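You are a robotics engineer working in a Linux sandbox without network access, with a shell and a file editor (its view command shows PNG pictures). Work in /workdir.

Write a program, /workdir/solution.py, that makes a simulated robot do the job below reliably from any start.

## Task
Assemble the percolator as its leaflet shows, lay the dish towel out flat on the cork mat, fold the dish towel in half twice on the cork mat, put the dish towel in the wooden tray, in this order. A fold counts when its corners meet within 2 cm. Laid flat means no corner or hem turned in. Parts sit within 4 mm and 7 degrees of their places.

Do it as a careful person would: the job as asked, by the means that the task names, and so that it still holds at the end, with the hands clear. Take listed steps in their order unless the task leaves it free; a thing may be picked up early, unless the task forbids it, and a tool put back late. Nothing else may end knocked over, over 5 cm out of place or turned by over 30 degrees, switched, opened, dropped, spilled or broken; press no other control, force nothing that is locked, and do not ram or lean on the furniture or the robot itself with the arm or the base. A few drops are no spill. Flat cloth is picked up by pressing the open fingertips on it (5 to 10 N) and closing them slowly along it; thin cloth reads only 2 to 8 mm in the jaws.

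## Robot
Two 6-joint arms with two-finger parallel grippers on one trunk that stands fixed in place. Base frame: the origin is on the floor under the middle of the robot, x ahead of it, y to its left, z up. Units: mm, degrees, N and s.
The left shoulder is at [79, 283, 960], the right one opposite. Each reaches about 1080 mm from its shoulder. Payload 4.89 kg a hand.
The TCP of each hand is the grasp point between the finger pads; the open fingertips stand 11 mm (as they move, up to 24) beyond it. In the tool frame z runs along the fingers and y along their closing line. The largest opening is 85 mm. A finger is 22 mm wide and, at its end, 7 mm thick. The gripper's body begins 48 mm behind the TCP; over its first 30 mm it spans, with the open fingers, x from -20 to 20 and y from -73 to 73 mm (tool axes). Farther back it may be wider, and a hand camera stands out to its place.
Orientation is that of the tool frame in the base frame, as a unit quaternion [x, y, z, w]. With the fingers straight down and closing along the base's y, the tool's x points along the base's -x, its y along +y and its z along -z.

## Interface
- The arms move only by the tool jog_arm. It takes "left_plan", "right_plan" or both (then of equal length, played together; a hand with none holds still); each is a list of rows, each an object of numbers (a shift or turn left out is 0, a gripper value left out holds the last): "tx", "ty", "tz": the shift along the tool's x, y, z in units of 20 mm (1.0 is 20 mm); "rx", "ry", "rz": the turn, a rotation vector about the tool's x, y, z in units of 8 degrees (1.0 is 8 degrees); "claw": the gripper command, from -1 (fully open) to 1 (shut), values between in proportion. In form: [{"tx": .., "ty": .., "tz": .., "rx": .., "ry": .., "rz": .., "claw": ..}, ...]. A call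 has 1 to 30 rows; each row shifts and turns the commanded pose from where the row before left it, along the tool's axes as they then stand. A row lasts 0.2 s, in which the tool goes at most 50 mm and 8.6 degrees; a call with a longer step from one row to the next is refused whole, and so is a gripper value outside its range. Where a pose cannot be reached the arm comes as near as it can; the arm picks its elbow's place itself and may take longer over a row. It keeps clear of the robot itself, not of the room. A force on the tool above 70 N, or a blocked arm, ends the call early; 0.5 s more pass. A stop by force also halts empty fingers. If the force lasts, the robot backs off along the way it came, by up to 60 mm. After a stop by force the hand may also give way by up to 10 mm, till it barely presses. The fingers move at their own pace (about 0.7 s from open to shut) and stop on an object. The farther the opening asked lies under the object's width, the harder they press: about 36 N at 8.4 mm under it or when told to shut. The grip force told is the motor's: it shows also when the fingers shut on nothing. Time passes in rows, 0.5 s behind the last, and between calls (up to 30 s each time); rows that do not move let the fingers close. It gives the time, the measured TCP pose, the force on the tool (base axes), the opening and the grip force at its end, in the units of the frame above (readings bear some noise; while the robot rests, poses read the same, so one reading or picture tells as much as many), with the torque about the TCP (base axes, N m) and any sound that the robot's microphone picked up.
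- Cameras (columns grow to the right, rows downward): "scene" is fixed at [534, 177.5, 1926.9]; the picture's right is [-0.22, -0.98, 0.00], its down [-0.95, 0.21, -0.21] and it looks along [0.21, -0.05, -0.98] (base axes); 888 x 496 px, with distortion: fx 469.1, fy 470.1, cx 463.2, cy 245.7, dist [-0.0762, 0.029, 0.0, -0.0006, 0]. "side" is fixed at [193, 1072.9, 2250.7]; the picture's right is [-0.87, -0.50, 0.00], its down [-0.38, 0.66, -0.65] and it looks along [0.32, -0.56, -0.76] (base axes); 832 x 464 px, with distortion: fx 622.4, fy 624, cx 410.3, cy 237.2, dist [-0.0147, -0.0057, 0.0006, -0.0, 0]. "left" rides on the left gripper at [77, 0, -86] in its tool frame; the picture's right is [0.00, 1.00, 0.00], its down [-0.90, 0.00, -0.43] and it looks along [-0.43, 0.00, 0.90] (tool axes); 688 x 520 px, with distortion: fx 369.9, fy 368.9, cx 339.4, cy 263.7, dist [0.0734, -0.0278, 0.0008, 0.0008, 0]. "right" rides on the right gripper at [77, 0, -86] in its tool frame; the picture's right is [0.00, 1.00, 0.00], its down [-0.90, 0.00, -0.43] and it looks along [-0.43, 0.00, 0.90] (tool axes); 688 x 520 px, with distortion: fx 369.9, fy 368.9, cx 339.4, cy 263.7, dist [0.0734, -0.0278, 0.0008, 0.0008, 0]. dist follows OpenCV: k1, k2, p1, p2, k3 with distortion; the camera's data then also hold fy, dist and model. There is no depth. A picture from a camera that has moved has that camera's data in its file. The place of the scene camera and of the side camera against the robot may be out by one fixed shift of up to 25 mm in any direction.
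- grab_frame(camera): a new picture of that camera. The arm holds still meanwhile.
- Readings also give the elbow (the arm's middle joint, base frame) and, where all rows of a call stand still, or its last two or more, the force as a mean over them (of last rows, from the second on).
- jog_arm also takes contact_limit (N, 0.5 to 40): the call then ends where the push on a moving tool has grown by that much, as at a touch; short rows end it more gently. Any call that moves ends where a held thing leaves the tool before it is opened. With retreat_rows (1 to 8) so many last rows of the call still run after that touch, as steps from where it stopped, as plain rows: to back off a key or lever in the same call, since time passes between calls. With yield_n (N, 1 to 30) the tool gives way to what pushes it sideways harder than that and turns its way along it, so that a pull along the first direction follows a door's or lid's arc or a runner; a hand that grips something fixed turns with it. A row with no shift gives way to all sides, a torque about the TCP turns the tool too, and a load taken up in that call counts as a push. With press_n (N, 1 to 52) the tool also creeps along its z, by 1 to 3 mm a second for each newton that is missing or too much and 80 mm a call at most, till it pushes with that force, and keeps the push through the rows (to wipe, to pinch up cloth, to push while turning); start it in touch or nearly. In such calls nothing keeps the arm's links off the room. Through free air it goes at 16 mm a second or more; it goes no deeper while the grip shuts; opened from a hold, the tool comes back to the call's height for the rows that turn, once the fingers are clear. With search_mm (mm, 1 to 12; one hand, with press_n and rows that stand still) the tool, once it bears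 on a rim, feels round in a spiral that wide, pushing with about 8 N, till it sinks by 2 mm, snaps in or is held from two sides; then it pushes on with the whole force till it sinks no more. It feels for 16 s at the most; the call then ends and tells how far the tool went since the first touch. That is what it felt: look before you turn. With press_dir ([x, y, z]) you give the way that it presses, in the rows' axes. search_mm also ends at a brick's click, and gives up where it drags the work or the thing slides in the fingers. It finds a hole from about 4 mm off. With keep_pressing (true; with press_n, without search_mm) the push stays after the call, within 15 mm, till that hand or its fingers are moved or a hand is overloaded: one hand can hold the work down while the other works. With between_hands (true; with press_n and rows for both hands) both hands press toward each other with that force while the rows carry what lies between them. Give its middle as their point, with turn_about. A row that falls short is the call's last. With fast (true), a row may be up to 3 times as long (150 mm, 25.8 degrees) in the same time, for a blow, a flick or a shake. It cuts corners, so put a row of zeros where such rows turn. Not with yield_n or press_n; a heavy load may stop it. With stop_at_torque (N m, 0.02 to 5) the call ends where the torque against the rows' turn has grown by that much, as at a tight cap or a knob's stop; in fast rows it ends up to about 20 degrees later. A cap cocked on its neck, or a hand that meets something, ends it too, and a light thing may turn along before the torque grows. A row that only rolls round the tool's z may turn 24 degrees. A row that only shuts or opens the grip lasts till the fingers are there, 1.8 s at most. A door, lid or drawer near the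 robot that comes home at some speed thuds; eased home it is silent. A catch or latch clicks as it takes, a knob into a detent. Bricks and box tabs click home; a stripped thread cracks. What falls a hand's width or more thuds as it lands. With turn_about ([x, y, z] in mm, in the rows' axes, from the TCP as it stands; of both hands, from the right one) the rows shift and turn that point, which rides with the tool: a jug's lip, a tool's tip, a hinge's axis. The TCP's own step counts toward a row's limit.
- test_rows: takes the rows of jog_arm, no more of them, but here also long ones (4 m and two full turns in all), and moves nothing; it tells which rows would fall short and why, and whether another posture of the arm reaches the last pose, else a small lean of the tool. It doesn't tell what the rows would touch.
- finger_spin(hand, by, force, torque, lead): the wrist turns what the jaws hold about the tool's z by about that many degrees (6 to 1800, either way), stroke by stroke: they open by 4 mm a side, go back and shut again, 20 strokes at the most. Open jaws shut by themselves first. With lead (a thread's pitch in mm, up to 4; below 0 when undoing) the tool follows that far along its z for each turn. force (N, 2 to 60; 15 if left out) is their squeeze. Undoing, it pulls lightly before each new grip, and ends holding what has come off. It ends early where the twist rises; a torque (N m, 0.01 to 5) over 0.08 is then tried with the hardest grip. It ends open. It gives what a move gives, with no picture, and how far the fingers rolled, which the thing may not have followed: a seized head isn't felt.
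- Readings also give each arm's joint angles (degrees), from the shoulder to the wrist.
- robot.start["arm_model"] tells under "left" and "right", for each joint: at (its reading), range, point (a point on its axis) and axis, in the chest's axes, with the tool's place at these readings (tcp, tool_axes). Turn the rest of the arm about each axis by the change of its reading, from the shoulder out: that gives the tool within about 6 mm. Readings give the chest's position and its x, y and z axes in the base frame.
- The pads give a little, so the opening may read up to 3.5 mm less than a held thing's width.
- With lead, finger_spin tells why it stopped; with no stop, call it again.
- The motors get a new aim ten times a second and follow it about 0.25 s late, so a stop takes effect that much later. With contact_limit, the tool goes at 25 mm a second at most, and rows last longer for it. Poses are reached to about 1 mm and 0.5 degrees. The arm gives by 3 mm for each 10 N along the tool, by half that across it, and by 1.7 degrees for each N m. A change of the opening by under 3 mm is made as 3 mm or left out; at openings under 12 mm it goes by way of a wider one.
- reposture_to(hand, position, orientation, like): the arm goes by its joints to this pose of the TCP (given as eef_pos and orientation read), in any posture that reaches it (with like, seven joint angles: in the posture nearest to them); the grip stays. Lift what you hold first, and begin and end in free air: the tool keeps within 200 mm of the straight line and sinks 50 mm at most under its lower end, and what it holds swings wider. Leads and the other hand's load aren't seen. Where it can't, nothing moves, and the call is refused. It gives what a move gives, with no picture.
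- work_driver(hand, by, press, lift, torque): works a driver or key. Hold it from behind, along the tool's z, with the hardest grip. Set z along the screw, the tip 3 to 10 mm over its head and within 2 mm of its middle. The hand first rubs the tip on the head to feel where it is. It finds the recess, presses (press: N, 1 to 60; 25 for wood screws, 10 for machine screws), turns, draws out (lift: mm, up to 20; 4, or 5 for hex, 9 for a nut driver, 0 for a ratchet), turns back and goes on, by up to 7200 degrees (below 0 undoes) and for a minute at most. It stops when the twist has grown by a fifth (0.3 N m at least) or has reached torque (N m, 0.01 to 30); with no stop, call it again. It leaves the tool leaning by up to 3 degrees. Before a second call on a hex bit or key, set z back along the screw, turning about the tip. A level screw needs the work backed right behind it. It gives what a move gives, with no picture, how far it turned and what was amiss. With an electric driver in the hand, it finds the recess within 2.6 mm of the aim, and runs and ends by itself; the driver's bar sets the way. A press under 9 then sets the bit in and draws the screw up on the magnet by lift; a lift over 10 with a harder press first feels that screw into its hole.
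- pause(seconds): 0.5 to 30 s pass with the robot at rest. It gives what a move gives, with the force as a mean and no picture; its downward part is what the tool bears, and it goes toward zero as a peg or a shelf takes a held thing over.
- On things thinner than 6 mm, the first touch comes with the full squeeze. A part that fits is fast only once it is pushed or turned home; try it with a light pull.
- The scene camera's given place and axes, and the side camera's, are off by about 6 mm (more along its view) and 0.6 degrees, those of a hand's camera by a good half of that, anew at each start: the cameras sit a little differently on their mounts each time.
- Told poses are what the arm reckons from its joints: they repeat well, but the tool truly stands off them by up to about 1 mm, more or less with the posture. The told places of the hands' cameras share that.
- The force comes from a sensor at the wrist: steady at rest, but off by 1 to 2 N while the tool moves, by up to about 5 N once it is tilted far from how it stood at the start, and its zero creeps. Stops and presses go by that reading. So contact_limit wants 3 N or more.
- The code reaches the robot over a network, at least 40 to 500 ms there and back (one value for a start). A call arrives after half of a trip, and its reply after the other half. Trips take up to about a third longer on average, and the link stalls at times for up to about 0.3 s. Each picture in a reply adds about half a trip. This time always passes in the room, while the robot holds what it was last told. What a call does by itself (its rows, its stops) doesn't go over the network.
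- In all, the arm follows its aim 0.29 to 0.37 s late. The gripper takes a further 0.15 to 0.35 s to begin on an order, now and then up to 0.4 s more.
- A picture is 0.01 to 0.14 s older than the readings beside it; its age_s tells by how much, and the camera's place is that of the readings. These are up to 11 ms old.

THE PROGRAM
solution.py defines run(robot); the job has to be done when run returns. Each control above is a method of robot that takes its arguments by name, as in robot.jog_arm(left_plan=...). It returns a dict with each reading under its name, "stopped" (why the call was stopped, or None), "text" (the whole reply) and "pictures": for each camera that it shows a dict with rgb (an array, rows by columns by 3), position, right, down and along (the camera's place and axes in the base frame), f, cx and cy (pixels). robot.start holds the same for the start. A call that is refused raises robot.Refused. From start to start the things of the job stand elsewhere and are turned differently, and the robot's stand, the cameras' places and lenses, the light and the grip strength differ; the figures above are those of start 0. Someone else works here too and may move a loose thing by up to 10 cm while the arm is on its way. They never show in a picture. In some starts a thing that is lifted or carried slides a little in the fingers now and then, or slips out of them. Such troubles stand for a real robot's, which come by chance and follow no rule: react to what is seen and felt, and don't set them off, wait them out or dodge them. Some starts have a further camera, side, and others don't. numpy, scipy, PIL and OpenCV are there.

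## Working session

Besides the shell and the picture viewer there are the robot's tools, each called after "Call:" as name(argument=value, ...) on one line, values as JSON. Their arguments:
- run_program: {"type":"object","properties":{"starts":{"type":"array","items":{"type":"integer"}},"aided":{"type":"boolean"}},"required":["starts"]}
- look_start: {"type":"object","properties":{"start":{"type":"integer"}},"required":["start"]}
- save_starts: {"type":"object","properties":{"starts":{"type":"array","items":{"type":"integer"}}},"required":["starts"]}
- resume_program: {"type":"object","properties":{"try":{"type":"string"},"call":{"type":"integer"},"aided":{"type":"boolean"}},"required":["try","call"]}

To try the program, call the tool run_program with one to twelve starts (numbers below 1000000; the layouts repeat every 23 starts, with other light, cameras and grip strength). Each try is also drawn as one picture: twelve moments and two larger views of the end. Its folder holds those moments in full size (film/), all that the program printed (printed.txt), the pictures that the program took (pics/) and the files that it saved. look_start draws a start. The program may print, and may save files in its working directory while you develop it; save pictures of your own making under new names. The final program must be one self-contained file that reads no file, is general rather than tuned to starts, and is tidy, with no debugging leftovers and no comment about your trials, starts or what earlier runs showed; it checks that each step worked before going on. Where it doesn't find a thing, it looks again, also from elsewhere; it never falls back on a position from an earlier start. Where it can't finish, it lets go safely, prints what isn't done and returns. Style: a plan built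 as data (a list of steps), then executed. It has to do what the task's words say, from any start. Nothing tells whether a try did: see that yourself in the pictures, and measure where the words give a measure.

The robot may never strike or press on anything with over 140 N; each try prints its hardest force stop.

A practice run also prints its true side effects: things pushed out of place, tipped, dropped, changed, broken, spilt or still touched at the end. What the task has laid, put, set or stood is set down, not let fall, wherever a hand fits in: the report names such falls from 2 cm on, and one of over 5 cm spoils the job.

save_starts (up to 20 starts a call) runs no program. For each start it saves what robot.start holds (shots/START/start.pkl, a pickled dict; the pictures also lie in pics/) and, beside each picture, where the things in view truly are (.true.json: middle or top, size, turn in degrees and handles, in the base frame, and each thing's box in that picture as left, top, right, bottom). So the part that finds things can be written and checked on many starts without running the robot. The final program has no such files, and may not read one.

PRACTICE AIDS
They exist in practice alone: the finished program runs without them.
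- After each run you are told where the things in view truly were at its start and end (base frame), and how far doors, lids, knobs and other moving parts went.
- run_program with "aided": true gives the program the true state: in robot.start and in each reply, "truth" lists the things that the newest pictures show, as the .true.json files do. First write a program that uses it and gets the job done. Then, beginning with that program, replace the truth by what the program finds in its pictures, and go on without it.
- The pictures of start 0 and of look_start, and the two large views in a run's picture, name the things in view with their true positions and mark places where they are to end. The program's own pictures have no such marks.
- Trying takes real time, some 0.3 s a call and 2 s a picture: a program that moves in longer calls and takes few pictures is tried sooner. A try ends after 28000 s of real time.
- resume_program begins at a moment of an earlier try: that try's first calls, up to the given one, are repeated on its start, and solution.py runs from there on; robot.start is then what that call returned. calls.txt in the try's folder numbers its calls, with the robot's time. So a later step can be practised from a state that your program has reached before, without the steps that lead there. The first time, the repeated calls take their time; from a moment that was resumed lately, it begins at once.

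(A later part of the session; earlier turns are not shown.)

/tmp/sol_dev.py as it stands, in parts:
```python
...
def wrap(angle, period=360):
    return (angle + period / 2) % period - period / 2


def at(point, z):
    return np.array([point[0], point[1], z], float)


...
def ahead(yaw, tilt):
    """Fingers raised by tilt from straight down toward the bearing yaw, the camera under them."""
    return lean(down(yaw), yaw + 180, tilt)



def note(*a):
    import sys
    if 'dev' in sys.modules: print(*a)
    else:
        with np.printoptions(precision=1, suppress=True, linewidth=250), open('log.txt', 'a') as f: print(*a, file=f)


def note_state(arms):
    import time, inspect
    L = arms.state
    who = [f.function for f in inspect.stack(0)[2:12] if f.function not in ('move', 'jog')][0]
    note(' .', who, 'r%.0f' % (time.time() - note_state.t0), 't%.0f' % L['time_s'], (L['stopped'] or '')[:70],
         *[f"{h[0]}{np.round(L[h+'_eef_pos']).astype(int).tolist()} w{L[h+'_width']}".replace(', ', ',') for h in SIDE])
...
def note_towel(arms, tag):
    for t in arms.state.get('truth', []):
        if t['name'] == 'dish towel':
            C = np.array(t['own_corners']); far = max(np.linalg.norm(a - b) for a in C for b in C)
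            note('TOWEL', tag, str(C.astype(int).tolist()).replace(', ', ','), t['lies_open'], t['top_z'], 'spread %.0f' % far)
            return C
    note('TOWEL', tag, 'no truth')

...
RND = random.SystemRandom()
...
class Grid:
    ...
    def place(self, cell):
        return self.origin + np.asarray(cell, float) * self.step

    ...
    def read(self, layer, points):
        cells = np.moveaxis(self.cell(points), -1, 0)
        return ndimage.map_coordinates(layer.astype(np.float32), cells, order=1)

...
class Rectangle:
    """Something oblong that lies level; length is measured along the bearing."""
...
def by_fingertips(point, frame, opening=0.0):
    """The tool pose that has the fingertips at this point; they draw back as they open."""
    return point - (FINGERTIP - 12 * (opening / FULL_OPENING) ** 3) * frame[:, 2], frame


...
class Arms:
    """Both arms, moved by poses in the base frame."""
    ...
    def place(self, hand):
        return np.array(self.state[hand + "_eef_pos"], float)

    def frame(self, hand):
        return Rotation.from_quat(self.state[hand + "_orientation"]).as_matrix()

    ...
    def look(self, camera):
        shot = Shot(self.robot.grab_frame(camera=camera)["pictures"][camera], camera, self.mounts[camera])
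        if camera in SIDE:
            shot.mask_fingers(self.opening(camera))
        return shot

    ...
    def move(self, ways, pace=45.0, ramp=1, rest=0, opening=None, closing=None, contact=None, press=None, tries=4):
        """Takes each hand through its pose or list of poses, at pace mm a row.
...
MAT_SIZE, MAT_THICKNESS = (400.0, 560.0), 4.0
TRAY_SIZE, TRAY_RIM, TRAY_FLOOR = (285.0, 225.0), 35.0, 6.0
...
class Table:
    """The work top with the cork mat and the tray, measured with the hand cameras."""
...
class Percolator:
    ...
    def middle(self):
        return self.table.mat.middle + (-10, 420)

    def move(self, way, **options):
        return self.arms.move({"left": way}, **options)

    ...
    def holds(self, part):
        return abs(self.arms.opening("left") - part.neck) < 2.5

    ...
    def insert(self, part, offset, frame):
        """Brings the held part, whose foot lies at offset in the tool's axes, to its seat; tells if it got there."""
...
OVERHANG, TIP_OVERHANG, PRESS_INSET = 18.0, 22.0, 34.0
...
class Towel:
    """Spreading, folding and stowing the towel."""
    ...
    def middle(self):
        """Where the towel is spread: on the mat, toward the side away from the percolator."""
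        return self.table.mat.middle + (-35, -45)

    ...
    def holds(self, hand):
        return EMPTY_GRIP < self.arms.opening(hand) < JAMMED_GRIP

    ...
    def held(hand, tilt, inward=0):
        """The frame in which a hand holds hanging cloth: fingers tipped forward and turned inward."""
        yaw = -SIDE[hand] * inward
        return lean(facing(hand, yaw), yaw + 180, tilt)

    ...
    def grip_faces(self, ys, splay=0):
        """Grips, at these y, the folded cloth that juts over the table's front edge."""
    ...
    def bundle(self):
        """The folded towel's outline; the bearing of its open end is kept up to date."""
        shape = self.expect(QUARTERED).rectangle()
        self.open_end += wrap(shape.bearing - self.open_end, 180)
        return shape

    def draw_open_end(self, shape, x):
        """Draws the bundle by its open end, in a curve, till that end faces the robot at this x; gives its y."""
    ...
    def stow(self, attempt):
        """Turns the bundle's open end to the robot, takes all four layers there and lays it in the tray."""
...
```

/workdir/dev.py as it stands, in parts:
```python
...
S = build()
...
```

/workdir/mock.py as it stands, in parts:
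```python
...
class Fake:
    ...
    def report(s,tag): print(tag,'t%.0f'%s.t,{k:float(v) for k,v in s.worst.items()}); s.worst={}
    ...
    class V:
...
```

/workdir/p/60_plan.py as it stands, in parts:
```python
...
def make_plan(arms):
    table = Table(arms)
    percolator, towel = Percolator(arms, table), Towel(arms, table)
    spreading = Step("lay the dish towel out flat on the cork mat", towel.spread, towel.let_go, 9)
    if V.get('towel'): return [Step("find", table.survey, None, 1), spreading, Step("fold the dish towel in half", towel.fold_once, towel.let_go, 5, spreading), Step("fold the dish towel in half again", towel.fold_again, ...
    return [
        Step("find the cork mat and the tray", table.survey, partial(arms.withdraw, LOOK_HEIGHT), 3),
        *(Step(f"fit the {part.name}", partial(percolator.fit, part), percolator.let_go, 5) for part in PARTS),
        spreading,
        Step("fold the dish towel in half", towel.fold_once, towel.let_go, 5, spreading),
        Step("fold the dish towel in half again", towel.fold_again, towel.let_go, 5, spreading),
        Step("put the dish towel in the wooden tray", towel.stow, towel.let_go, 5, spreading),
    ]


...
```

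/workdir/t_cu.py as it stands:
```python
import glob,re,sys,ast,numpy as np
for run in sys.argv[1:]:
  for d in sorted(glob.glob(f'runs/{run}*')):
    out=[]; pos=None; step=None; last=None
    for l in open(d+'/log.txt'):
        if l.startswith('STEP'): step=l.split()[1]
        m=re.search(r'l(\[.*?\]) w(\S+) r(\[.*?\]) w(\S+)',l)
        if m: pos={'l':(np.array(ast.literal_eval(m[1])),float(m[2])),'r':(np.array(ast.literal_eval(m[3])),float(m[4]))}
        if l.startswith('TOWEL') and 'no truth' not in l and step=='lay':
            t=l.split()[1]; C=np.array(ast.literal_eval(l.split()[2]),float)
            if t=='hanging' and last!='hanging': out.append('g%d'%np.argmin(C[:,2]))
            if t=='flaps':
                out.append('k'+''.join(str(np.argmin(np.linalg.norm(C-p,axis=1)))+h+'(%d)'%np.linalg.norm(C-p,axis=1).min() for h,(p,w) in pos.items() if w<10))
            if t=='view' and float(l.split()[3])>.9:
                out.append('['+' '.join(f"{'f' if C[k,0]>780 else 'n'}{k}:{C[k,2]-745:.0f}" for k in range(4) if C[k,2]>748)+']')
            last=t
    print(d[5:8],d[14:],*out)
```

```bash
cd /workdir && for s in 150 154 155 156; do echo == $s; grep -B3 -A4 "left the tool" runs/045_start$s/log.txt | cut -c1-200 | grep -v locate; done; grep -h "PART.*beside" runs/045_*/log.txt runs/03[89]_*/log.txt | awk '{k=$2" "$3; for(i=1;i<=NF;i++) if($i=="z") z=$(i+1); a[k]=a[k]" "z} END{for(k in a) print k, a[k]}'
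```

```text
== 150
 . take r536 t229  l[806,512,809] w35.3 r[653,-433,991] w85.3
 . take r539 t230  l[806,512,788] w35.3 r[653,-433,991] w85.3
 . grip r544 t233  l[806,512,788] w23.8 r[653,-433,991] w85.3
 . insert r550 t235 stopped in row 6 (left hand): the held thing left the tool; the comman l[809,510,925] w13.7 r[653,-433,991] w85.3
 . insert r555 t238  l[919,426,933] w15.8 r[653,-433,991] w85.3
PART coffee pot lid beside [810, 511, 759] tilt 0 z 740 pot [919.6, 345.6]
TROUBLE the coffee pot lid slipped out of the fingers
 . let_go r561 t242  l[806,511,802] w15.8 r[653,-433,991] w85.3
--
 . take r596 t258  l[810,512,810] w37.4 r[653,-433,991] w85.3
 . take r598 t260  l[810,512,788] w37.4 r[653,-433,991] w85.3
 . grip r604 t262  l[810,512,788] w24.1 r[653,-433,991] w85.3
 . insert r609 t264 stopped in row 7 (left hand): the held thing left the tool; the comman l[820,503,932] w14.8 r[653,-433,991] w85.3
 . insert r613 t267  l[920,426,933] w14.8 r[653,-433,991] w85.3
PART coffee pot lid beside [803, 507, 759] tilt 0 z 740 pot [919.6, 345.6]
TROUBLE the coffee pot lid slipped out of the fingers
 . let_go r619 t271  l[810,512,802] w15.1 r[653,-433,991] w85.3
--
 . take r652 t287  l[802,507,809] w35.3 r[653,-433,991] w85.3
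 . take r655 t289  l[802,507,788] w35.3 r[653,-433,991] w85.3
 . grip r660 t291  l[802,507,788] w24.1 r[653,-433,991] w85.3
 . insert r666 t293 stopped in row 5 (left hand): the held thing left the tool; the comman l[802,507,913] w14.8 r[653,-433,991] w85.3
 . insert r671 t297  l[919,425,933] w14.8 r[653,-433,991] w85.3
PART coffee pot lid beside [805, 508, 759] tilt 0 z 740 pot [919.6, 345.6]
TROUBLE the coffee pot lid slipped out of the fingers
 . let_go r676 t300  l[803,507,802] w14.4 r[653,-433,991] w85.3
== 154
 . take r426 t177  l[842,505,811] w35.2 r[654,-433,994] w85.2
 . take r429 t179  l[843,504,789] w35.2 r[654,-433,994] w85.2
 . grip r432 t180  l[843,504,790] w23.6 r[654,-433,994] w85.2
 . insert r437 t183 stopped in row 7 (left hand): the held thing left the tool; the comman l[850,494,934] w15.1 r[654,-432,994] w85.2
 . insert r442 t186  l[911,392,935] w15.1 r[654,-432,994] w85.2
PART coffee pot lid beside [874, 519, 759] tilt 0 z 740 pot [910.5, 313.3]
TROUBLE the coffee pot lid slipped out of the fingers
 . let_go r450 t190  l[843,504,803] w15.1 r[654,-432,994] w85.2
== 155
 . take r194 t75  l[694,452,807] w19.6 r[655,-333,993] w85.2
 . take r196 t77  l[693,452,783] w19.6 r[655,-333,993] w85.2
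 . grip r199 t78  l[693,452,783] w12.8 r[655,-333,993] w85.2
 . insert r203 t80 stopped in row 9 (left hand): the held thing left the tool; the comman l[783,473,928] w3.6 r[654,-333,993] w85.2
 . insert r209 t83  l[947,510,927] w3.6 r[655,-333,993] w85.2
PART coffee basket beside [713, 456, 758] tilt 0 z 740 pot [946.6, 430.4]
TROUBLE the coffee basket slipped out of the fingers
 . grip r210 t84  l[946,510,927] w11.6 r[655,-333,993] w85.2
== 156
 . take r117 t40  l[666,346,899] w21.6 r[652,-432,992] w85.2
 . take r122 t42  l[666,346,864] w21.6 r[652,-432,992] w85.2
 . grip r125 t44  l[666,346,864] w8.0 r[652,-432,992] w85.2
 . insert r129 t46 stopped in row 7 (left hand): the held thing left the tool; the comman l[690,352,1009] w0.0 r[652,-432,992] w85.2
 . insert r135 t49  l[919,399,1010] w0.0 r[652,-433,992] w85.2
PART pump stem beside [665, 347, 804] tilt 0 z 740 pot [921.5, 318.6]
TROUBLE the pump stem slipped out of the fingers
 . grip r137 t50  l[919,399,1010] w8.0 r[652,-432,992] w85.2
spreader plate  884 882 884 883 884 884 884 885 884 883 885 884 884 883 885 885 883 884 884 884 884 884 883 884 884 885 883 884 884 886 883 885 883 884
coffee basket  880 879 884 884 885 885 883 740 885 883 885 884 885 884 884 886 884 884 883 885 884 875 883 885 884 884 884 885 886 886 885 884 885 885 885 884 883 884
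pump stem  883 885 884 884 883 886 740 885 884 885 886 886 883 885 886 884 885 885 885 885 885 885 885 884 886 885 885 885 885 887 885 884 884 883 886
coffee pot  740 740 740 884 885 884 885 740 884 885 884 884 884 884 884 885 885 884 884 884 884 884 740 884 884 885 885 885 885 740 884 740 884 885 884 885 885 884 884 740 885 884
```

```bash
cd /workdir && sed -i 's/percolator.let_go, 5) for part in PARTS/percolator.let_go, 8) for part in PARTS/' p/60_plan.py && cat > x/s1.py <<'EOF'
V.update(towel=1, limit=2300)

def stow_test(self, attempt):
    import fcntl
    with open('/workdir/queue.txt', 'r+') as f:
        fcntl.flock(f, fcntl.LOCK_EX); Q = f.read().split(); f.seek(0); f.truncate(); f.write(' '.join(Q[1:] + Q[:1]))
    tray, shape, arms = self.table.tray, self.bundle(), self.arms
    if abs(wrap(180 - self.open_end)) > 25:
        self.draw_open_end(shape, self.table.front + 40)
        shape = self.bundle()
    s = self.open_side; offset = int(Q[0]) * s
    y = self.draw_open_end(shape, self.table.front - OVERHANG) + offset
    self.grip_faces({"right": y})
    length = shape.length
    floor, free = self.table.mat_z - MAT_THICKNESS + TRAY_FLOOR, length - OVERHANG + 2
    edge, far = np.array([self.table.front, y, floor]), at(tray.middle + (length / 2, offset), floor)
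    P = lambda L: [by_fingertips(place + (x, 0, z), self.held("right", tilt)) for place, x, z, tilt in L]
    arms.move({"right": P([(edge, 40, 120, 55), (edge, 150, free + 63, 30)])}, pace=28, ramp=3, rest=1)
    arms.move({"right": P([(far, -60, free + 63, 30)])}, pace=28, ramp=4, rest=1)
    arms.move({"left": (np.array([660, max(tray.middle[1] + 330, -140), 960]), ahead(-62, 42))}, opening=85)
    variants = [(t, p, w) for t in (25, 4) for p in (0, 1) for w in (0.5, 0)]
    for rnd in range(2):
        RND.shuffle(variants)
        for tilt, taut, swing in variants:
            if _t.time() - note_state.t0 > 2750 or not self.holds("right"): return
            note("VARIANT", int(Q[0]), s, tilt, taut, swing)
            sw = lambda part: far - (0, swing * offset * part, 0)
            if taut:
                way = P([(sw(1), 18, free + 63, tilt), (sw(1), 18, free + 8, tilt), (sw(.95), -8, free - 8, tilt + 3), (sw(.7), -48, free - 32, tilt * .5 + 22),
                         (sw(.4), -108, free - 77, 50), (far, 18 - free, 54, 68)])
            else:
                way = P([(sw(1), 2, free + 63, tilt), (sw(1), 2, free + 5, tilt), (sw(1), -18, free - 22, tilt), (far, 18 - free, 54, 68)])
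            arms.move({"right": way[0]}, pace=28, ramp=4, rest=3)
            note_towel(arms, "hang")
            if rnd == 0: arms.look("left")
            arms.move({"right": way[1:]}, pace=22, ramp=2, rest=1)
            note_towel(arms, "level")
            arms.move({"right": P([(far, 14 - free, 35, 50), (far, 11 - free, 14, 30)])}, pace=15, ramp=2)
            note_towel(arms, "down")
            arms.look("left"); arms.look("scene")
            arms.move({"right": P([(far, 50 - free, 120, 55), (far, -40, free + 63, 30)])}, pace=28, ramp=3)
Towel.stow = stow_test
EOF
echo "30 18 42 30 18 42 30 18 42 30 30 42" > queue.txt; ./mk.sh x/s1.py; cat > /tmp/k.py <<'EOF'
import sys; sys.path.insert(0,'/workdir')
from mock import *
S.note=lambda *a:None; S.note_seen=lambda *a:None; S.note_towel=lambda *a:None
for my in (-110,-10,90):
    r=Fake(); A=S.Arms(r); A.look=lambda h:None; T=S.Table(A); T.mat=S.Rectangle(np.array([810.,my]),0,400,560); T.mat_z=744; T.front=588; T.tray=S.Rectangle(np.array([790.,my-423]),0,285,225); W=S.Towel(A,T)
    W.open_side=1 if my<50 else -1; W.open_end=180; W.bundle=lambda:S.Rectangle(np.array([730.,100*W.open_side]),0,211,146); W.holds=lambda h:True
    W.stow(0); r.report(str(my)); print(A.place('left'),A.frame('left')[:,2])
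EOF
python3 /tmp/k.py; echo "30 18 42 30 18 42 30 18 42 30 30 42" > queue.txt
```

```text
1759 solution.py
Traceback (most recent call last):
  File "/tmp/k.py", line 7, in <module>
    W.stow(0); r.report(str(my)); print(A.place('left'),A.frame('left')[:,2])
    ~~~~~~^^^
  File "/tmp/sol_dev.py", line 1643, in stow
    if tray.beyond(self.seen.outline).min() < 5:
                   ^^^^^^^^^^^^^^^^^
AttributeError: 'NoneType' object has no attribute 'outline'
```

```bash
cd /workdir && cat dev.py | head -20; sed -i 's#^S.note=#exec(open("/workdir/x/s1.py").read(), S.__dict__)\nS.note=#' /tmp/k.py; python3 /tmp/k.py;  echo "30 18 42 30 18 42 30 18 42 30 30 42" > queue.txt
```

```text
import json, glob, cv2, numpy as np, importlib, sys
def build(parts=None):
    src = ''.join(open(f).read() for f in sorted(glob.glob('/workdir/p/*.py')))
    ns = {'__name__': 'sol'}; import types; m = types.ModuleType('sol'); sys.modules['sol'] = m
    open('/tmp/sol_dev.py', 'w').write(src); exec(compile(src, '/tmp/sol_dev.py', 'exec'), m.__dict__); return m
S = build()
def shot(path, opening=85, mount=None):
    path = path.replace('.png', ''); c = json.load(open(path + '.json')); c['rgb'] = cv2.imread(path + '.png')[:, :, ::-1]
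    s = S.Shot(c, path.split('_')[-1], np.zeros(6) if mount is None else mount)
    if s.camera in S.SIDE: s.mask_fingers(opening)
    return s
def pics(run, cam=''): return sorted(glob.glob(f'/workdir/runs/{run}/pics/*{cam}.png'))
def show(ims, n, w=1900, out='/workdir/v/m.png'):
    from montage import montage
    ims = [np.clip(i if i.ndim == 3 else np.dstack([i] * 3), 0, 255).astype(np.uint8)[:, :, ::-1].copy() for i in ims]
    H = max(i.shape[0] for i in ims); W = max(i.shape[1] for i in ims)
    ims = [cv2.copyMakeBorder(i, 0, H - i.shape[0], 0, W - i.shape[1], 0) for i in ims]
    cv2.imwrite(out, montage(ims, n, w))
def truth(n):
    T = {}Traceback (most recent call last):
  File "/tmp/k.py", line 8, in <module>
    W.stow(0); r.report(str(my)); print(A.place('left'),A.frame('left')[:,2])
    ~~~~~~^^^
  File "<string>", line 25, in stow_test
AttributeError: 'function' object has no attribute 't0'
```

```bash
cd /workdir && sed -i 's#^S.note=#import time; S.note_state.t0=time.time(); S.note=#' /tmp/k.py; python3 /tmp/k.py;  echo "30 18 42 30 18 42 30 18 42 30 30 42" > queue.txt
```

```text
-110 t202 {'lroll': 89.84, 'lstretch': 588.23, 'lbend': 160.82, 'l-sing': -0.92, '-gap': -188.0, 'rroll': 110.91, 'rstretch': 790.15, 'rbend': 244.04, 'r-sing': -0.61}
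[ 660. -140.  960.] [ 0.31 -0.59 -0.74]
-10 t202 {'lroll': 100.47, 'lstretch': 565.14, 'lbend': 161.61, 'l-sing': -0.91, '-gap': -288.0, 'rroll': 102.49, 'rstretch': 784.74, 'rbend': 246.93, 'r-sing': -0.62}
[ 660. -103.  960.] [ 0.31 -0.59 -0.74]
90 t199 {'lroll': 110.88, 'lstretch': 541.51, 'lbend': 161.49, 'l-sing': -0.87, '-gap': -387.0, 'rroll': 98.59, 'rstretch': 787.14, 'rbend': 266.82, 'r-sing': -0.89}
[660.  -3. 960.] [ 0.31 -0.59 -0.74]
```

Call:
run_program(starts=[162,163,164,165,166,167,168,169,170,171,172,173], aided=true)

```text
start 162: the program ran to its end; ended at 440 s after 187 calls; force stops 0; side effects: dish towel is still touched; picture: runs/046_start162/film.png
truly, at the start (base frame, mm): coffee pot middle [945.0, 334.0, 797.0], turned 3.0 degrees; pump stem middle [669.0, 419.0, 804.0], turned -92.0 degrees; coffee basket middle [661.0, 321.0, 758.0], turned -96.0 degrees; spreader plate middle [808.0, 314.0, 746.0], turned 24.0 degrees; coffee pot lid middle [780.0, 451.0, 759.0], turned 84.0 degrees; dish towel middle [820.0, -47.0, 766.0], its own corners [[691.0, 6.0, 745.0], [785.0, -42.0, 745.0], [925.0, -106.0, 748.0], [745.0, -94.0, 747.0]], 22% lying open; cork mat top [810.0, -10.0, 744.0], turned -90.0 degrees; wooden tray top [790.0, -433.0, 746.0], turned -90.0 degrees; wooden tray middle [790.0, -433.0, 757.0], turned -90.0 degrees
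truly, at the end (base frame, mm): coffee pot middle [945.0, 334.0, 797.0], turned 3.0 degrees; pump stem middle [669.0, 419.0, 804.0], turned -92.0 degrees; coffee basket middle [661.0, 321.0, 758.0], turned -96.0 degrees; spreader plate middle [808.0, 314.0, 746.0], turned 24.0 degrees; coffee pot lid middle [780.0, 451.0, 759.0], turned 84.0 degrees; dish towel middle [858.0, -419.0, 909.0], its own corners [[850.0, -363.0, 1012.0], [842.0, -363.0, 1002.0], [852.0, -359.0, 1001.0], [851.0, -362.0, 1010.0]], 8% lying open; cork mat top [810.0, -10.0, 744.0], turned -90.0 degrees; wooden tray top [790.0, -433.0, 746.0], turned -90.0 degrees; wooden tray middle [790.0, -433.0, 757.0], turned -90.0 degrees
The job is done.

start 163: the program ran to its end; ended at 401 s after 176 calls; force stops 0; side effects: dish towel is still touched; picture: runs/046_start163/film.png
truly, at the start (base frame, mm): coffee pot middle [930.0, 392.0, 797.0], turned 65.0 degrees; pump stem middle [697.0, 555.0, 804.0], turned 10.0 degrees; coffee basket middle [672.0, 450.0, 758.0], turned 102.0 degrees; spreader plate middle [793.0, 398.0, 746.0], turned -170.0 degrees; coffee pot lid middle [833.0, 560.0, 759.0], turned -136.0 degrees; dish towel middle [831.0, 94.0, 765.0], its own corners [[706.0, 59.0, 760.0], [794.0, 73.0, 745.0], [962.0, 106.0, 745.0], [770.0, 143.0, 750.0]], 19% lying open; cork mat top [810.0, 40.0, 744.0], turned -90.0 degrees; wooden tray top [790.0, -383.0, 746.0], turned -90.0 degrees
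truly, at the end (base frame, mm): coffee pot middle [930.0, 392.0, 797.0], turned 65.0 degrees; pump stem middle [697.0, 555.0, 804.0], turned 10.0 degrees; coffee basket middle [672.0, 450.0, 758.0], turned 102.0 degrees; spreader plate middle [793.0, 398.0, 746.0], turned -170.0 degrees; coffee pot lid middle [833.0, 560.0, 759.0], turned -136.0 degrees; dish towel middle [861.0, -390.0, 912.0], its own corners [[853.0, -456.0, 1016.0], [848.0, -455.0, 1010.0], [853.0, -461.0, 1008.0], [852.0, -458.0, 1011.0]], 7% lying open; cork mat top [810.0, 40.0, 744.0], turned -90.0 degrees; wooden tray top [790.0, -383.0, 746.0], turned -90.0 degrees; wooden tray middle [790.0, -383.0, 757.0], turned -90.0 degrees
The job is done.

start 164: the program ran to its end; ended at 408 s after 179 calls; force stops 0; side effects: dish towel is still touched; picture: runs/046_start164/film.png
truly, at the start (base frame, mm): coffee pot middle [936.0, 387.0, 797.0], turned 5.0 degrees; pump stem middle [652.0, 421.0, 804.0], turned -82.0 degrees; coffee basket middle [737.0, 534.0, 758.0], turned 100.0 degrees; spreader plate middle [745.0, 384.0, 746.0], turned -94.0 degrees; coffee pot lid middle [851.0, 510.0, 759.0], turned 159.0 degrees; dish towel middle [794.0, 7.0, 770.0], its own corners [[665.0, 28.0, 749.0], [755.0, -4.0, 745.0], [913.0, 19.0, 745.0], [748.0, 23.0, 808.0]], 15% lying open; cork mat top [810.0, 40.0, 744.0], turned -90.0 degrees; wooden tray top [790.0, -383.0, 746.0], turned -90.0 degrees
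truly, at the end (base frame, mm): coffee pot middle [936.0, 387.0, 797.0], turned 5.0 degrees; pump stem middle [652.0, 421.0, 804.0], turned -82.0 degrees; coffee basket middle [737.0, 534.0, 758.0], turned 100.0 degrees; spreader plate middle [745.0, 384.0, 746.0], turned -94.0 degrees; coffee pot lid middle [851.0, 510.0, 759.0], turned 159.0 degrees; dish towel middle [862.0, -359.0, 909.0], its own corners [[852.0, -315.0, 1020.0], [845.0, -315.0, 1007.0], [845.0, -310.0, 1006.0], [852.0, -313.0, 1019.0]], 8% lying open; cork mat top [810.0, 40.0, 744.0], turned -90.0 degrees; wooden tray top [790.0, -383.0, 746.0], turned -90.0 degrees; wooden tray middle [790.0, -383.0, 757.0], turned -90.0 degrees
The job is done.

start 165: the program ran to its end; ended at 382 s after 190 calls; force stops 0; side effects: dish towel is still touched; picture: runs/046_start165/film.png
truly, at the start (base frame, mm): coffee pot middle [943.0, 397.0, 797.0], turned 62.0 degrees; pump stem middle [687.0, 482.0, 804.0], turned 20.0 degrees; coffee basket middle [695.0, 328.0, 758.0], turned -116.0 degrees; spreader plate middle [787.0, 323.0, 746.0], turned 159.0 degrees; coffee pot lid middle [802.0, 436.0, 759.0], turned -175.0 degrees; dish towel middle [849.0, -33.0, 767.0], its own corners [[723.0, -51.0, 745.0], [824.0, -51.0, 747.0], [1021.0, -33.0, 745.0], [833.0, -127.0, 745.0]], 21% lying open; cork mat top [810.0, -10.0, 744.0], turned -90.0 degrees; wooden tray top [790.0, -433.0, 746.0], turned -90.0 degrees
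truly, at the end (base frame, mm): coffee pot middle [943.0, 397.0, 797.0], turned 62.0 degrees; pump stem middle [687.0, 482.0, 804.0], turned 20.0 degrees; coffee basket middle [695.0, 328.0, 758.0], turned -116.0 degrees; spreader plate middle [787.0, 323.0, 746.0], turned 159.0 degrees; coffee pot lid middle [802.0, 436.0, 759.0], turned -175.0 degrees; dish towel middle [857.0, -417.0, 907.0], its own corners [[858.0, -365.0, 1020.0], [828.0, -374.0, 998.0], [840.0, -363.0, 1001.0], [845.0, -360.0, 1011.0]], 7% lying open; cork mat top [810.0, -10.0, 744.0], turned -90.0 degrees; wooden tray top [790.0, -433.0, 746.0], turned -90.0 degrees; wooden tray middle [790.0, -433.0, 757.0], turned -90.0 degrees
The job is done.

start 166: the program ran to its end; ended at 349 s after 164 calls; force stops 0; side effects: none; picture: runs/046_start166/film.png
truly, at the start (base frame, mm): coffee pot middle [945.0, 302.0, 797.0], turned -83.0 degrees; pump stem middle [682.0, 471.0, 804.0], turned -143.0 degrees; coffee basket middle [662.0, 360.0, 758.0], turned 142.0 degrees; spreader plate middle [799.0, 358.0, 746.0], turned 84.0 degrees; coffee pot lid middle [943.0, 461.0, 759.0], turned 109.0 degrees; dish towel middle [814.0, -64.0, 769.0], its own corners [[711.0, 2.0, 751.0], [782.0, -65.0, 745.0], [949.0, -107.0, 747.0], [780.0, -33.0, 805.0]], 17% lying open; cork mat top [810.0, -10.0, 744.0], turned -90.0 degrees; wooden tray top [790.0, -433.0, 746.0], turned -90.0 degrees; wooden tray middle [790.0, -433.0, 757.0], turned -90.0 degrees
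truly, at the end (base frame, mm): coffee pot middle [945.0, 302.0, 797.0], turned -83.0 degrees; pump stem middle [682.0, 471.0, 804.0], turned -143.0 degrees; coffee basket middle [662.0, 360.0, 758.0], turned 142.0 degrees; spreader plate middle [799.0, 358.0, 746.0], turned 84.0 degrees; coffee pot lid middle [943.0, 461.0, 759.0], turned 109.0 degrees; dish towel middle [802.0, -38.0, 748.0], its own corners [[870.0, 61.0, 761.0], [871.0, 58.0, 745.0], [877.0, 60.0, 747.0], [873.0, 64.0, 750.0]], 26% lying open; cork mat top [810.0, -10.0, 744.0], turned -90.0 degrees; wooden tray top [790.0, -433.0, 746.0], turned -90.0 degrees; wooden tray middle [790.0, -433.0, 757.0], turned -90.0 degrees; percolator leaflet middle [1135.0, 168.0, 873.0], turned -90.0 degrees
Not done: put the dish towel in the wooden tray

start 167: the program ran to its end; ended at 361 s after 159 calls; force stops 0; side effects: dish towel on the floor; picture: runs/046_start167/film.png
truly, at the start (base frame, mm): coffee pot middle [900.0, 437.0, 797.0], turned -101.0 degrees; pump stem middle [676.0, 581.0, 804.0], turned -84.0 degrees; coffee basket middle [639.0, 445.0, 758.0], turned -157.0 degrees; spreader plate middle [767.0, 464.0, 746.0], turned -75.0 degrees; coffee pot lid middle [815.0, 592.0, 759.0], turned -112.0 degrees; dish towel middle [844.0, 106.0, 765.0], its own corners [[732.0, 153.0, 745.0], [829.0, 112.0, 746.0], [974.0, 81.0, 747.0], [798.0, 33.0, 745.0]], 19% lying open; cork mat top [810.0, 90.0, 744.0], turned -90.0 degrees; wooden tray top [790.0, -333.0, 746.0], turned -90.0 degrees
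truly, at the end (base frame, mm): coffee pot middle [900.0, 437.0, 797.0], turned -101.0 degrees; pump stem middle [676.0, 581.0, 804.0], turned -84.0 degrees; coffee basket middle [639.0, 445.0, 758.0], turned -157.0 degrees; spreader plate middle [767.0, 464.0, 746.0], turned -75.0 degrees; coffee pot lid middle [815.0, 592.0, 759.0], turned -112.0 degrees; dish towel middle [539.0, 70.0, 13.0], its own corners [[387.0, 169.0, 3.0], [507.0, 94.0, 1.0], [705.0, -60.0, 1.0], [526.0, 147.0, 1.0]], 31% lying open; cork mat top [810.0, 90.0, 744.0], turned -90.0 degrees; wooden tray top [790.0, -333.0, 746.0], turned -90.0 degrees; wooden tray middle [790.0, -333.0, 757.0], turned -90.0 degrees
Not done: lay the dish towel out flat on the cork mat; fold the dish towel in half; fold the dish towel in half again; put the dish towel in the wooden tray

start 168: the program ran to its end; ended at 376 s after 184 calls; force stops 0; side effects: dish towel is still touched; picture: runs/046_start168/film.png
truly, at the start (base frame, mm): coffee pot middle [907.0, 400.0, 797.0], turned -8.0 degrees; pump stem middle [657.0, 534.0, 804.0], turned 176.0 degrees; coffee basket middle [661.0, 424.0, 758.0], turned -71.0 degrees; spreader plate middle [770.0, 366.0, 746.0], turned 45.0 degrees; coffee pot lid middle [815.0, 577.0, 759.0], turned 160.0 degrees; dish towel middle [846.0, 116.0, 768.0], its own corners [[718.0, 92.0, 747.0], [821.0, 95.0, 745.0], [985.0, 114.0, 745.0], [822.0, 55.0, 745.0]], 19% lying open; cork mat top [810.0, 40.0, 744.0], turned -90.0 degrees; wooden tray top [790.0, -383.0, 746.0], turned -90.0 degrees
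truly, at the end (base frame, mm): coffee pot middle [907.0, 400.0, 797.0], turned -8.0 degrees; pump stem middle [657.0, 534.0, 804.0], turned 176.0 degrees; coffee basket middle [661.0, 424.0, 758.0], turned -71.0 degrees; spreader plate middle [770.0, 366.0, 746.0], turned 45.0 degrees; coffee pot lid middle [815.0, 577.0, 759.0], turned 160.0 degrees; dish towel middle [860.0, -378.0, 916.0], its own corners [[827.0, -312.0, 997.0], [837.0, -312.0, 1010.0], [846.0, -309.0, 1015.0], [823.0, -321.0, 990.0]], 8% lying open; cork mat top [810.0, 40.0, 744.0], turned -90.0 degrees; wooden tray top [790.0, -383.0, 746.0], turned -90.0 degrees; wooden tray middle [790.0, -383.0, 757.0], turned -90.0 degrees
The job is done.

start 169: the program ran to its end; ended at 393 s after 184 calls; force stops 0; side effects: dish towel is still touched; picture: runs/046_start169/film.png
truly, at the start (base frame, mm): coffee pot middle [930.0, 506.0, 797.0], turned 98.0 degrees; pump stem middle [640.0, 559.0, 804.0], turned 67.0 degrees; coffee basket middle [625.0, 428.0, 758.0], turned 107.0 degrees; spreader plate middle [761.0, 447.0, 746.0], turned 117.0 degrees; coffee pot lid middle [767.0, 607.0, 759.0], turned 120.0 degrees; dish towel middle [803.0, 45.0, 768.0], its own corners [[675.0, 40.0, 762.0], [774.0, 29.0, 755.0], [961.0, 14.0, 750.0], [798.0, -50.0, 745.0]], 20% lying open; cork mat top [810.0, 90.0, 744.0], turned -90.0 degrees; wooden tray top [790.0, -333.0, 746.0], turned -90.0 degrees; wooden tray middle [790.0, -333.0, 757.0], turned -90.0 degrees
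truly, at the end (base frame, mm): coffee pot middle [930.0, 506.0, 797.0], turned 98.0 degrees; pump stem middle [640.0, 559.0, 804.0], turned 67.0 degrees; coffee basket middle [625.0, 428.0, 758.0], turned 107.0 degrees; spreader plate middle [761.0, 447.0, 746.0], turned 117.0 degrees; coffee pot lid middle [767.0, 607.0, 759.0], turned 120.0 degrees; dish towel middle [860.0, -354.0, 910.0], its own corners [[852.0, -411.0, 1006.0], [848.0, -405.0, 1014.0], [849.0, -405.0, 1018.0], [846.0, -405.0, 1010.0]], 9% lying open; cork mat top [810.0, 90.0, 744.0], turned -90.0 degrees; wooden tray top [790.0, -333.0, 746.0], turned -90.0 degrees; wooden tray middle [790.0, -333.0, 757.0], turned -90.0 degrees
The job is done.

start 170: the program ran to its end; ended at 384 s after 184 calls; force stops 0; side effects: dish towel is still touched; picture: runs/046_start170/film.png
truly, at the start (base frame, mm): coffee pot middle [903.0, 345.0, 797.0], turned -7.0 degrees; pump stem middle [661.0, 485.0, 804.0], turned -21.0 degrees; coffee basket middle [664.0, 331.0, 758.0], turned -50.0 degrees; spreader plate middle [762.0, 335.0, 746.0], turned 112.0 degrees; coffee pot lid middle [873.0, 476.0, 759.0], turned -108.0 degrees; dish towel middle [829.0, -75.0, 769.0], its own corners [[714.0, -47.0, 745.0], [814.0, -79.0, 752.0], [969.0, -115.0, 746.0], [810.0, -158.0, 745.0]], 19% lying open; cork mat top [810.0, -10.0, 744.0], turned -90.0 degrees; wooden tray top [790.0, -433.0, 746.0], turned -90.0 degrees
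truly, at the end (base frame, mm): coffee pot middle [903.0, 345.0, 797.0], turned -7.0 degrees; pump stem middle [661.0, 485.0, 804.0], turned -21.0 degrees; coffee basket middle [664.0, 331.0, 758.0], turned -50.0 degrees; spreader plate middle [762.0, 335.0, 746.0], turned 112.0 degrees; coffee pot lid middle [873.0, 476.0, 759.0], turned -108.0 degrees; dish towel middle [864.0, -413.0, 907.0], its own corners [[857.0, -359.0, 1011.0], [851.0, -369.0, 1007.0], [853.0, -359.0, 1007.0], [853.0, -360.0, 1011.0]], 8% lying open; cork mat top [810.0, -10.0, 744.0], turned -90.0 degrees; wooden tray top [790.0, -433.0, 746.0], turned -90.0 degrees; wooden tray middle [790.0, -433.0, 757.0], turned -90.0 degrees
The job is done.

start 171: the program ran to its end; ended at 369 s after 184 calls; force stops 0; side effects: dish towel is still touched; picture: runs/046_start171/film.png
truly, at the start (base frame, mm): coffee pot middle [936.0, 398.0, 797.0], turned -148.0 degrees; pump stem middle [664.0, 463.0, 804.0], turned -159.0 degrees; coffee basket middle [772.0, 534.0, 758.0], turned -158.0 degrees; spreader plate middle [678.0, 348.0, 746.0], turned 71.0 degrees; coffee pot lid middle [789.0, 417.0, 759.0], turned -177.0 degrees; dish towel middle [833.0, 55.0, 766.0], its own corners [[706.0, 19.0, 745.0], [811.0, 37.0, 745.0], [981.0, 49.0, 745.0], [867.0, 104.0, 745.0]], 18% lying open; cork mat top [810.0, -10.0, 744.0], turned -90.0 degrees; wooden tray top [790.0, -433.0, 746.0], turned -90.0 degrees
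truly, at the end (base frame, mm): coffee pot middle [936.0, 398.0, 797.0], turned -148.0 degrees; pump stem middle [664.0, 463.0, 804.0], turned -159.0 degrees; coffee basket middle [772.0, 534.0, 758.0], turned -158.0 degrees; spreader plate middle [678.0, 348.0, 746.0], turned 71.0 degrees; coffee pot lid middle [789.0, 417.0, 759.0], turned -177.0 degrees; dish towel middle [862.0, -420.0, 910.0], its own corners [[857.0, -361.0, 1015.0], [849.0, -365.0, 1007.0], [851.0, -359.0, 1007.0], [856.0, -363.0, 1012.0]], 8% lying open; cork mat top [810.0, -10.0, 744.0], turned -90.0 degrees; wooden tray top [790.0, -433.0, 746.0], turned -90.0 degrees; wooden tray middle [790.0, -433.0, 757.0], turned -90.0 degrees
The job is done.

start 172: the program ran to its end; ended at 392 s after 178 calls; force stops 0; side effects: dish towel is still touched; picture: runs/046_start172/film.png
truly, at the start (base frame, mm): coffee pot middle [918.0, 437.0, 797.0], turned 87.0 degrees; pump stem middle [661.0, 491.0, 804.0], turned -82.0 degrees; coffee basket middle [669.0, 351.0, 758.0], turned 126.0 degrees; spreader plate middle [775.0, 357.0, 746.0], turned -79.0 degrees; coffee pot lid middle [787.0, 477.0, 759.0], turned 50.0 degrees; dish towel middle [812.0, -35.0, 767.0], its own corners [[683.0, -23.0, 754.0], [784.0, -34.0, 745.0], [950.0, -41.0, 747.0], [787.0, -86.0, 782.0]], 20% lying open; cork mat top [810.0, -10.0, 744.0], turned -90.0 degrees; wooden tray top [790.0, -433.0, 746.0], turned -90.0 degrees
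truly, at the end (base frame, mm): coffee pot middle [918.0, 437.0, 797.0], turned 87.0 degrees; pump stem middle [661.0, 491.0, 804.0], turned -82.0 degrees; coffee basket middle [669.0, 351.0, 758.0], turned 126.0 degrees; spreader plate middle [775.0, 357.0, 746.0], turned -79.0 degrees; coffee pot lid middle [787.0, 477.0, 759.0], turned 50.0 degrees; dish towel middle [864.0, -418.0, 912.0], its own corners [[829.0, -366.0, 1006.0], [848.0, -370.0, 1018.0], [844.0, -361.0, 1016.0], [844.0, -364.0, 1011.0]], 9% lying open; cork mat top [810.0, -10.0, 744.0], turned -90.0 degrees; wooden tray top [790.0, -433.0, 746.0], turned -90.0 degrees; wooden tray middle [790.0, -433.0, 757.0], turned -90.0 degrees
The job is done.

start 173: the program ran to its end; ended at 404 s after 180 calls; force stops 0; side effects: dish towel is still touched; picture: runs/046_start173/film.png
truly, at the start (base frame, mm): coffee pot middle [929.0, 339.0, 797.0], turned -35.0 degrees; pump stem middle [627.0, 490.0, 804.0], turned 150.0 degrees; coffee basket middle [677.0, 357.0, 758.0], turned 164.0 degrees; spreader plate middle [771.0, 349.0, 746.0], turned -56.0 degrees; coffee pot lid middle [807.0, 512.0, 759.0], turned -106.0 degrees; dish towel middle [825.0, -29.0, 770.0], its own corners [[702.0, 0.0, 746.0], [800.0, -46.0, 746.0], [954.0, -68.0, 747.0], [772.0, -41.0, 803.0]], 18% lying open; cork mat top [810.0, -10.0, 744.0], turned -90.0 degrees; wooden tray top [790.0, -433.0, 746.0], turned -90.0 degrees
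truly, at the end (base frame, mm): coffee pot middle [929.0, 339.0, 797.0], turned -35.0 degrees; pump stem middle [627.0, 490.0, 804.0], turned 150.0 degrees; coffee basket middle [677.0, 357.0, 758.0], turned 164.0 degrees; spreader plate middle [771.0, 349.0, 746.0], turned -56.0 degrees; coffee pot lid middle [807.0, 512.0, 759.0], turned -106.0 degrees; dish towel middle [861.0, -425.0, 910.0], its own corners [[861.0, -359.0, 1006.0], [837.0, -376.0, 1003.0], [846.0, -369.0, 1012.0], [855.0, -358.0, 1007.0]], 8% lying open; cork mat top [810.0, -10.0, 744.0], turned -90.0 degrees; wooden tray top [790.0, -433.0, 746.0], turned -90.0 degrees; wooden tray middle [790.0, -433.0, 757.0], turned -90.0 degrees
The job is done.
```

```bash
cd /workdir && python3 lg3.py 046; python3 t_cu.py 046; grep -n "TROUBLE" runs/046_start167/log.txt | head -3; n=$(grep -n "TROUBLE" runs/046_start167/log.txt | head -1 | cut -d: -f1); sed -n "$((n-32)),$((n+6))p" runs/046_start167/log.txt | cut -c1-200
```

```text
start162 
 #L a21 402x285/s10/b4 412x297/s4/b3 414x296/s3/b4 
 #F1 300x209/s2/b3(7) 
 #F2 306x209/s3/b7(6) 211x151/s2/b7(12) 
 #S 213x146/s2/b6(12) END []
start163 
 #L a21 a89 414x296/s3/b4 
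 #F1 301x208/s2/b3(9) 
 #F2 307x209/s4/b8(9) 210x151/s2/b9(9) 
 #S 212x145/s2/b5(9) END []
start164 
 #L a13 410x295/s4/b4 414x295/s3/b3 414x296/s2/b2 
 #F1 300x209/s2/b3(6) 
 #F2 305x210/s3/b7(6) 212x152/s2/b9(10) 
 #S 213x146/s2/b6(11) END []
start165 
 #L a20 408x290/s7/b4 413x296/s2/b3 
 #F1 299x208/s1/b4(5) 
 #F2 306x209/s2/b7(5) 211x151/s3/b12(12) 
 #S 214x147/s2/b10(11) END []
start166 
 #L a16 !no corner of a flap lies free 
 #L a57 410x294/s5/b4 414x296/s3/b4 
 #F1 300x209/s1/b6(7) 
 #F2 306x209/s3/b9(8) 211x151/s2/b6(16) 
 #S END ['pu
start167 
 #L a20 !no corner of a flap lies free 
 #L a47 !no corner of a flap lies free 
 #L a61 !left hand has no cloth in its fing 
 #L 108x54/s11/b31 !right hand has no cloth in its fin 
 #L 108x54/s10/b30 !right hand has no cloth in its fin 
 #L 108x54/s10/b32 !right hand has no cloth in its fin 
 #L 110x54/s12/b32 !left hand has no cloth in its fing 
 #L 109x54/s11/b30 !right hand has no cloth in its fin 
 #L 107x54/s11/b30 !right hand has no cloth in its fin END ['la
start168 
 #L a19 411x293/s4/b5 413x294/s3/b3 415x296/s2/b5 
 #F1 300x207/s1/b3(7) 
 #F2 306x208/s11/b6(8) 210x151/s2/b7(11) 
 #S 213x146/s2/b5(11) END []
start169 
 #L a19 410x294/s7/b4 413x297/s3/b5 415x297/s2/b3 
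 #F1 301x209/s1/b2(9) 
 #F2 306x208/s11/b5(9) 210x151/s2/b9(13) 
 #S 214x147/s2/b8(13) END []
start170 
 #L a18 407x291/s8/b4 412x295/s2/b4 414x296/s3/b4 
 #F1 303x208/s3/b7(10) 
 #F2 307x209/s3/b7(11) 209x153/s2/b6(11) 
 #S 212x145/s2/b5(11) END []
start171 
 #L 238x99/s17/b27 407x294/s5/b6 413x296/s4/b3 414x297/s2/b4 
 #F1 301x208/s2/b5(7) 
 #F2 308x209/s3/b7(8) 211x151/s2/b7(9) 
 #S 213x146/s1/b4(9) END []
start172 
 #L a19 !hanging 's lowest corner was not f 
 #L a19 a87 413x297/s3/b3 
 #F1 300x209/s2/b5(8) 
 #F2 307x209/s4/b6(6) 211x152/s3/b7(15) 
 #S 213x148/s2/b6(17) END []
start173 
 #L a17 409x293/s7/b6 414x297/s3/b3 415x297/s2/b3 
 #F1 300x209/s1/b3(5) 
 #F2 307x209/s3/b7(6) 209x152/s3/b8(20) 
 #S 211x147/s3/b6(20) END []
046 162 g2 g0 k2l(19) [f2:13] [] []
046 163 g2 g0 k0l(29) [f2:6]
046 164 g2 g0 k2l(23) [] [] []
046 165 g2 g0 k0r(46) [] []
046 166 g2 g0 k0r(16) g0 g2 k0r(10) [f0:8] [n0:7]
046 167 g2 g0 k2r(16) g0 g2 k2r(13)
046 168 g2 g0 k0l(26) [] [] []
046 169 g2 g0 k0r(17) [] [f1:5] []
046 170 g2 g0 k2l(20) [] [] []
046 171 g2 g0 k2l(19) [] [] []
046 172 g3 g1 k1r(35) []
046 173 g2 g0 k2l(20) [] [] []
57:TROUBLE no corner of a flap lies free
101:TROUBLE no corner of a flap lies free
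123:TROUBLE the left hand has no cloth in its fingers
 . hang_up r288 t59  l[782,39,1496] w4.8 r[540,-127,1113] w54.4
TOWEL held [[832,77,1486],[838,23,1320],[781,25,1130],[729,-3,1228]] 0.1 1510.0 spread 363
 . lowest_corner r300 t60  l[782,39,1496] w4.8 r[544,-126,1114] w85.3
 . lowest_corner r319 t63  l[782,39,1496] w4.8 r[673,-117,1166] w85.3
 . lowest_corner r342 t65  l[781,39,1496] w4.8 r[598,-10,1165] w85.3
  tip [ 780.6   27.1 1130.8] miss 0.4 3
TOWEL hanging [[832,77,1486],[839,28,1320],[781,27,1130],[729,0,1228]] 0.1 1510.0 spread 363
 . take_lowest_corner r366 t68  l[781,39,1496] w4.8 r[775,24,1147] w85.3
 . grip r411 t74  l[781,39,1496] w4.8 r[775,24,1147] w2.1
  span 349
 . hand_over r465 t78  l[778,216,995] w4.4 r[777,20,1191] w2.1
 . grip r480 t80  l[778,216,994] w84.8 r[777,20,1191] w2.1
 . hang_up r512 t85  l[540,207,1114] w84.8 r[777,39,1498] w2.1
TOWEL held [[795,32,1058],[825,54,1118],[790,31,1493],[783,15,1274]] 0.08 1509.0 spread 435
 . lowest_corner r522 t86  l[540,205,1114] w84.8 r[777,39,1498] w2.1
 . lowest_corner r536 t88  l[668,195,1089] w84.8 r[777,40,1498] w2.1
 . lowest_corner r553 t91  l[594,88,1089] w84.8 r[777,40,1498] w2.1
  tip [ 779.6   59.4 1056.2] miss 4.0 3
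TOWEL hanging [[794,36,1058],[825,55,1118],[790,31,1494],[781,17,1274]] 0.08 1509.0 spread 436
 . take_lowest_corner r570 t94  l[774,63,1073] w84.8 r[777,39,1498] w2.1
 . grip r586 t96  l[775,63,1073] w2.1 r[777,39,1498] w2.1
  span 426
 . draw_over_edge r654 t102  l[550,260,1083] w2.1 r[550,-161,1081] w2.1
TOWEL hung [[559,284,1057],[539,193,911],[553,-177,1077],[538,23,901]] 0.23 1117.0 spread 461
 . draw_over_edge r700 t107  l[856,260,803] w2.1 r[855,-163,804] w2.1
TOWEL held [[849,283,776],[703,191,750],[853,-178,800],[686,14,746]] 0.44 839.0 spread 462
  weave 38.0 0.79
 . grip r714 t108  l[856,260,803] w34.9 r[855,-162,804] w2.1
 . take_flap_corner r723 t110  l[856,260,933] w34.9 r[855,-162,804] w2.1
 . take_flap_corner r738 t112  l[666,198,958] w85.3 r[855,-162,804] w2.1
TOWEL flaps [[846,286,745],[703,190,750],[853,-178,800],[686,14,746]] 0.45 819.0 spread 467
  flap left [616.4 133.6] [ 855.1 -162.5  803.8] [(array([705.4, 188.6]), 97, 382)]
TROUBLE no corner of a flap lies free
 . grip r751 t114  l[666,198,958] w45.1 r[855,-163,804] w44.7
 . withdraw r754 t115  l[666,198,958] w45.1 r[860,-148,934] w44.7
STEP lay the dish towel out flat on the cork mat 1
 . overview r757 t118  l[758,172,1090] w85.3 r[757,-84,1091] w84.8
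TOWEL view [[846,286,745],[703,190,750],[837,-187,745],[686,13,746]] 0.47 776.0 spread 473
  seen [803.  58.] b86 415x156 stray 54.2/68 area 0.47 blunt [60 14 40 16] True sides [172, 400, 251, 316, 473, 178]
```

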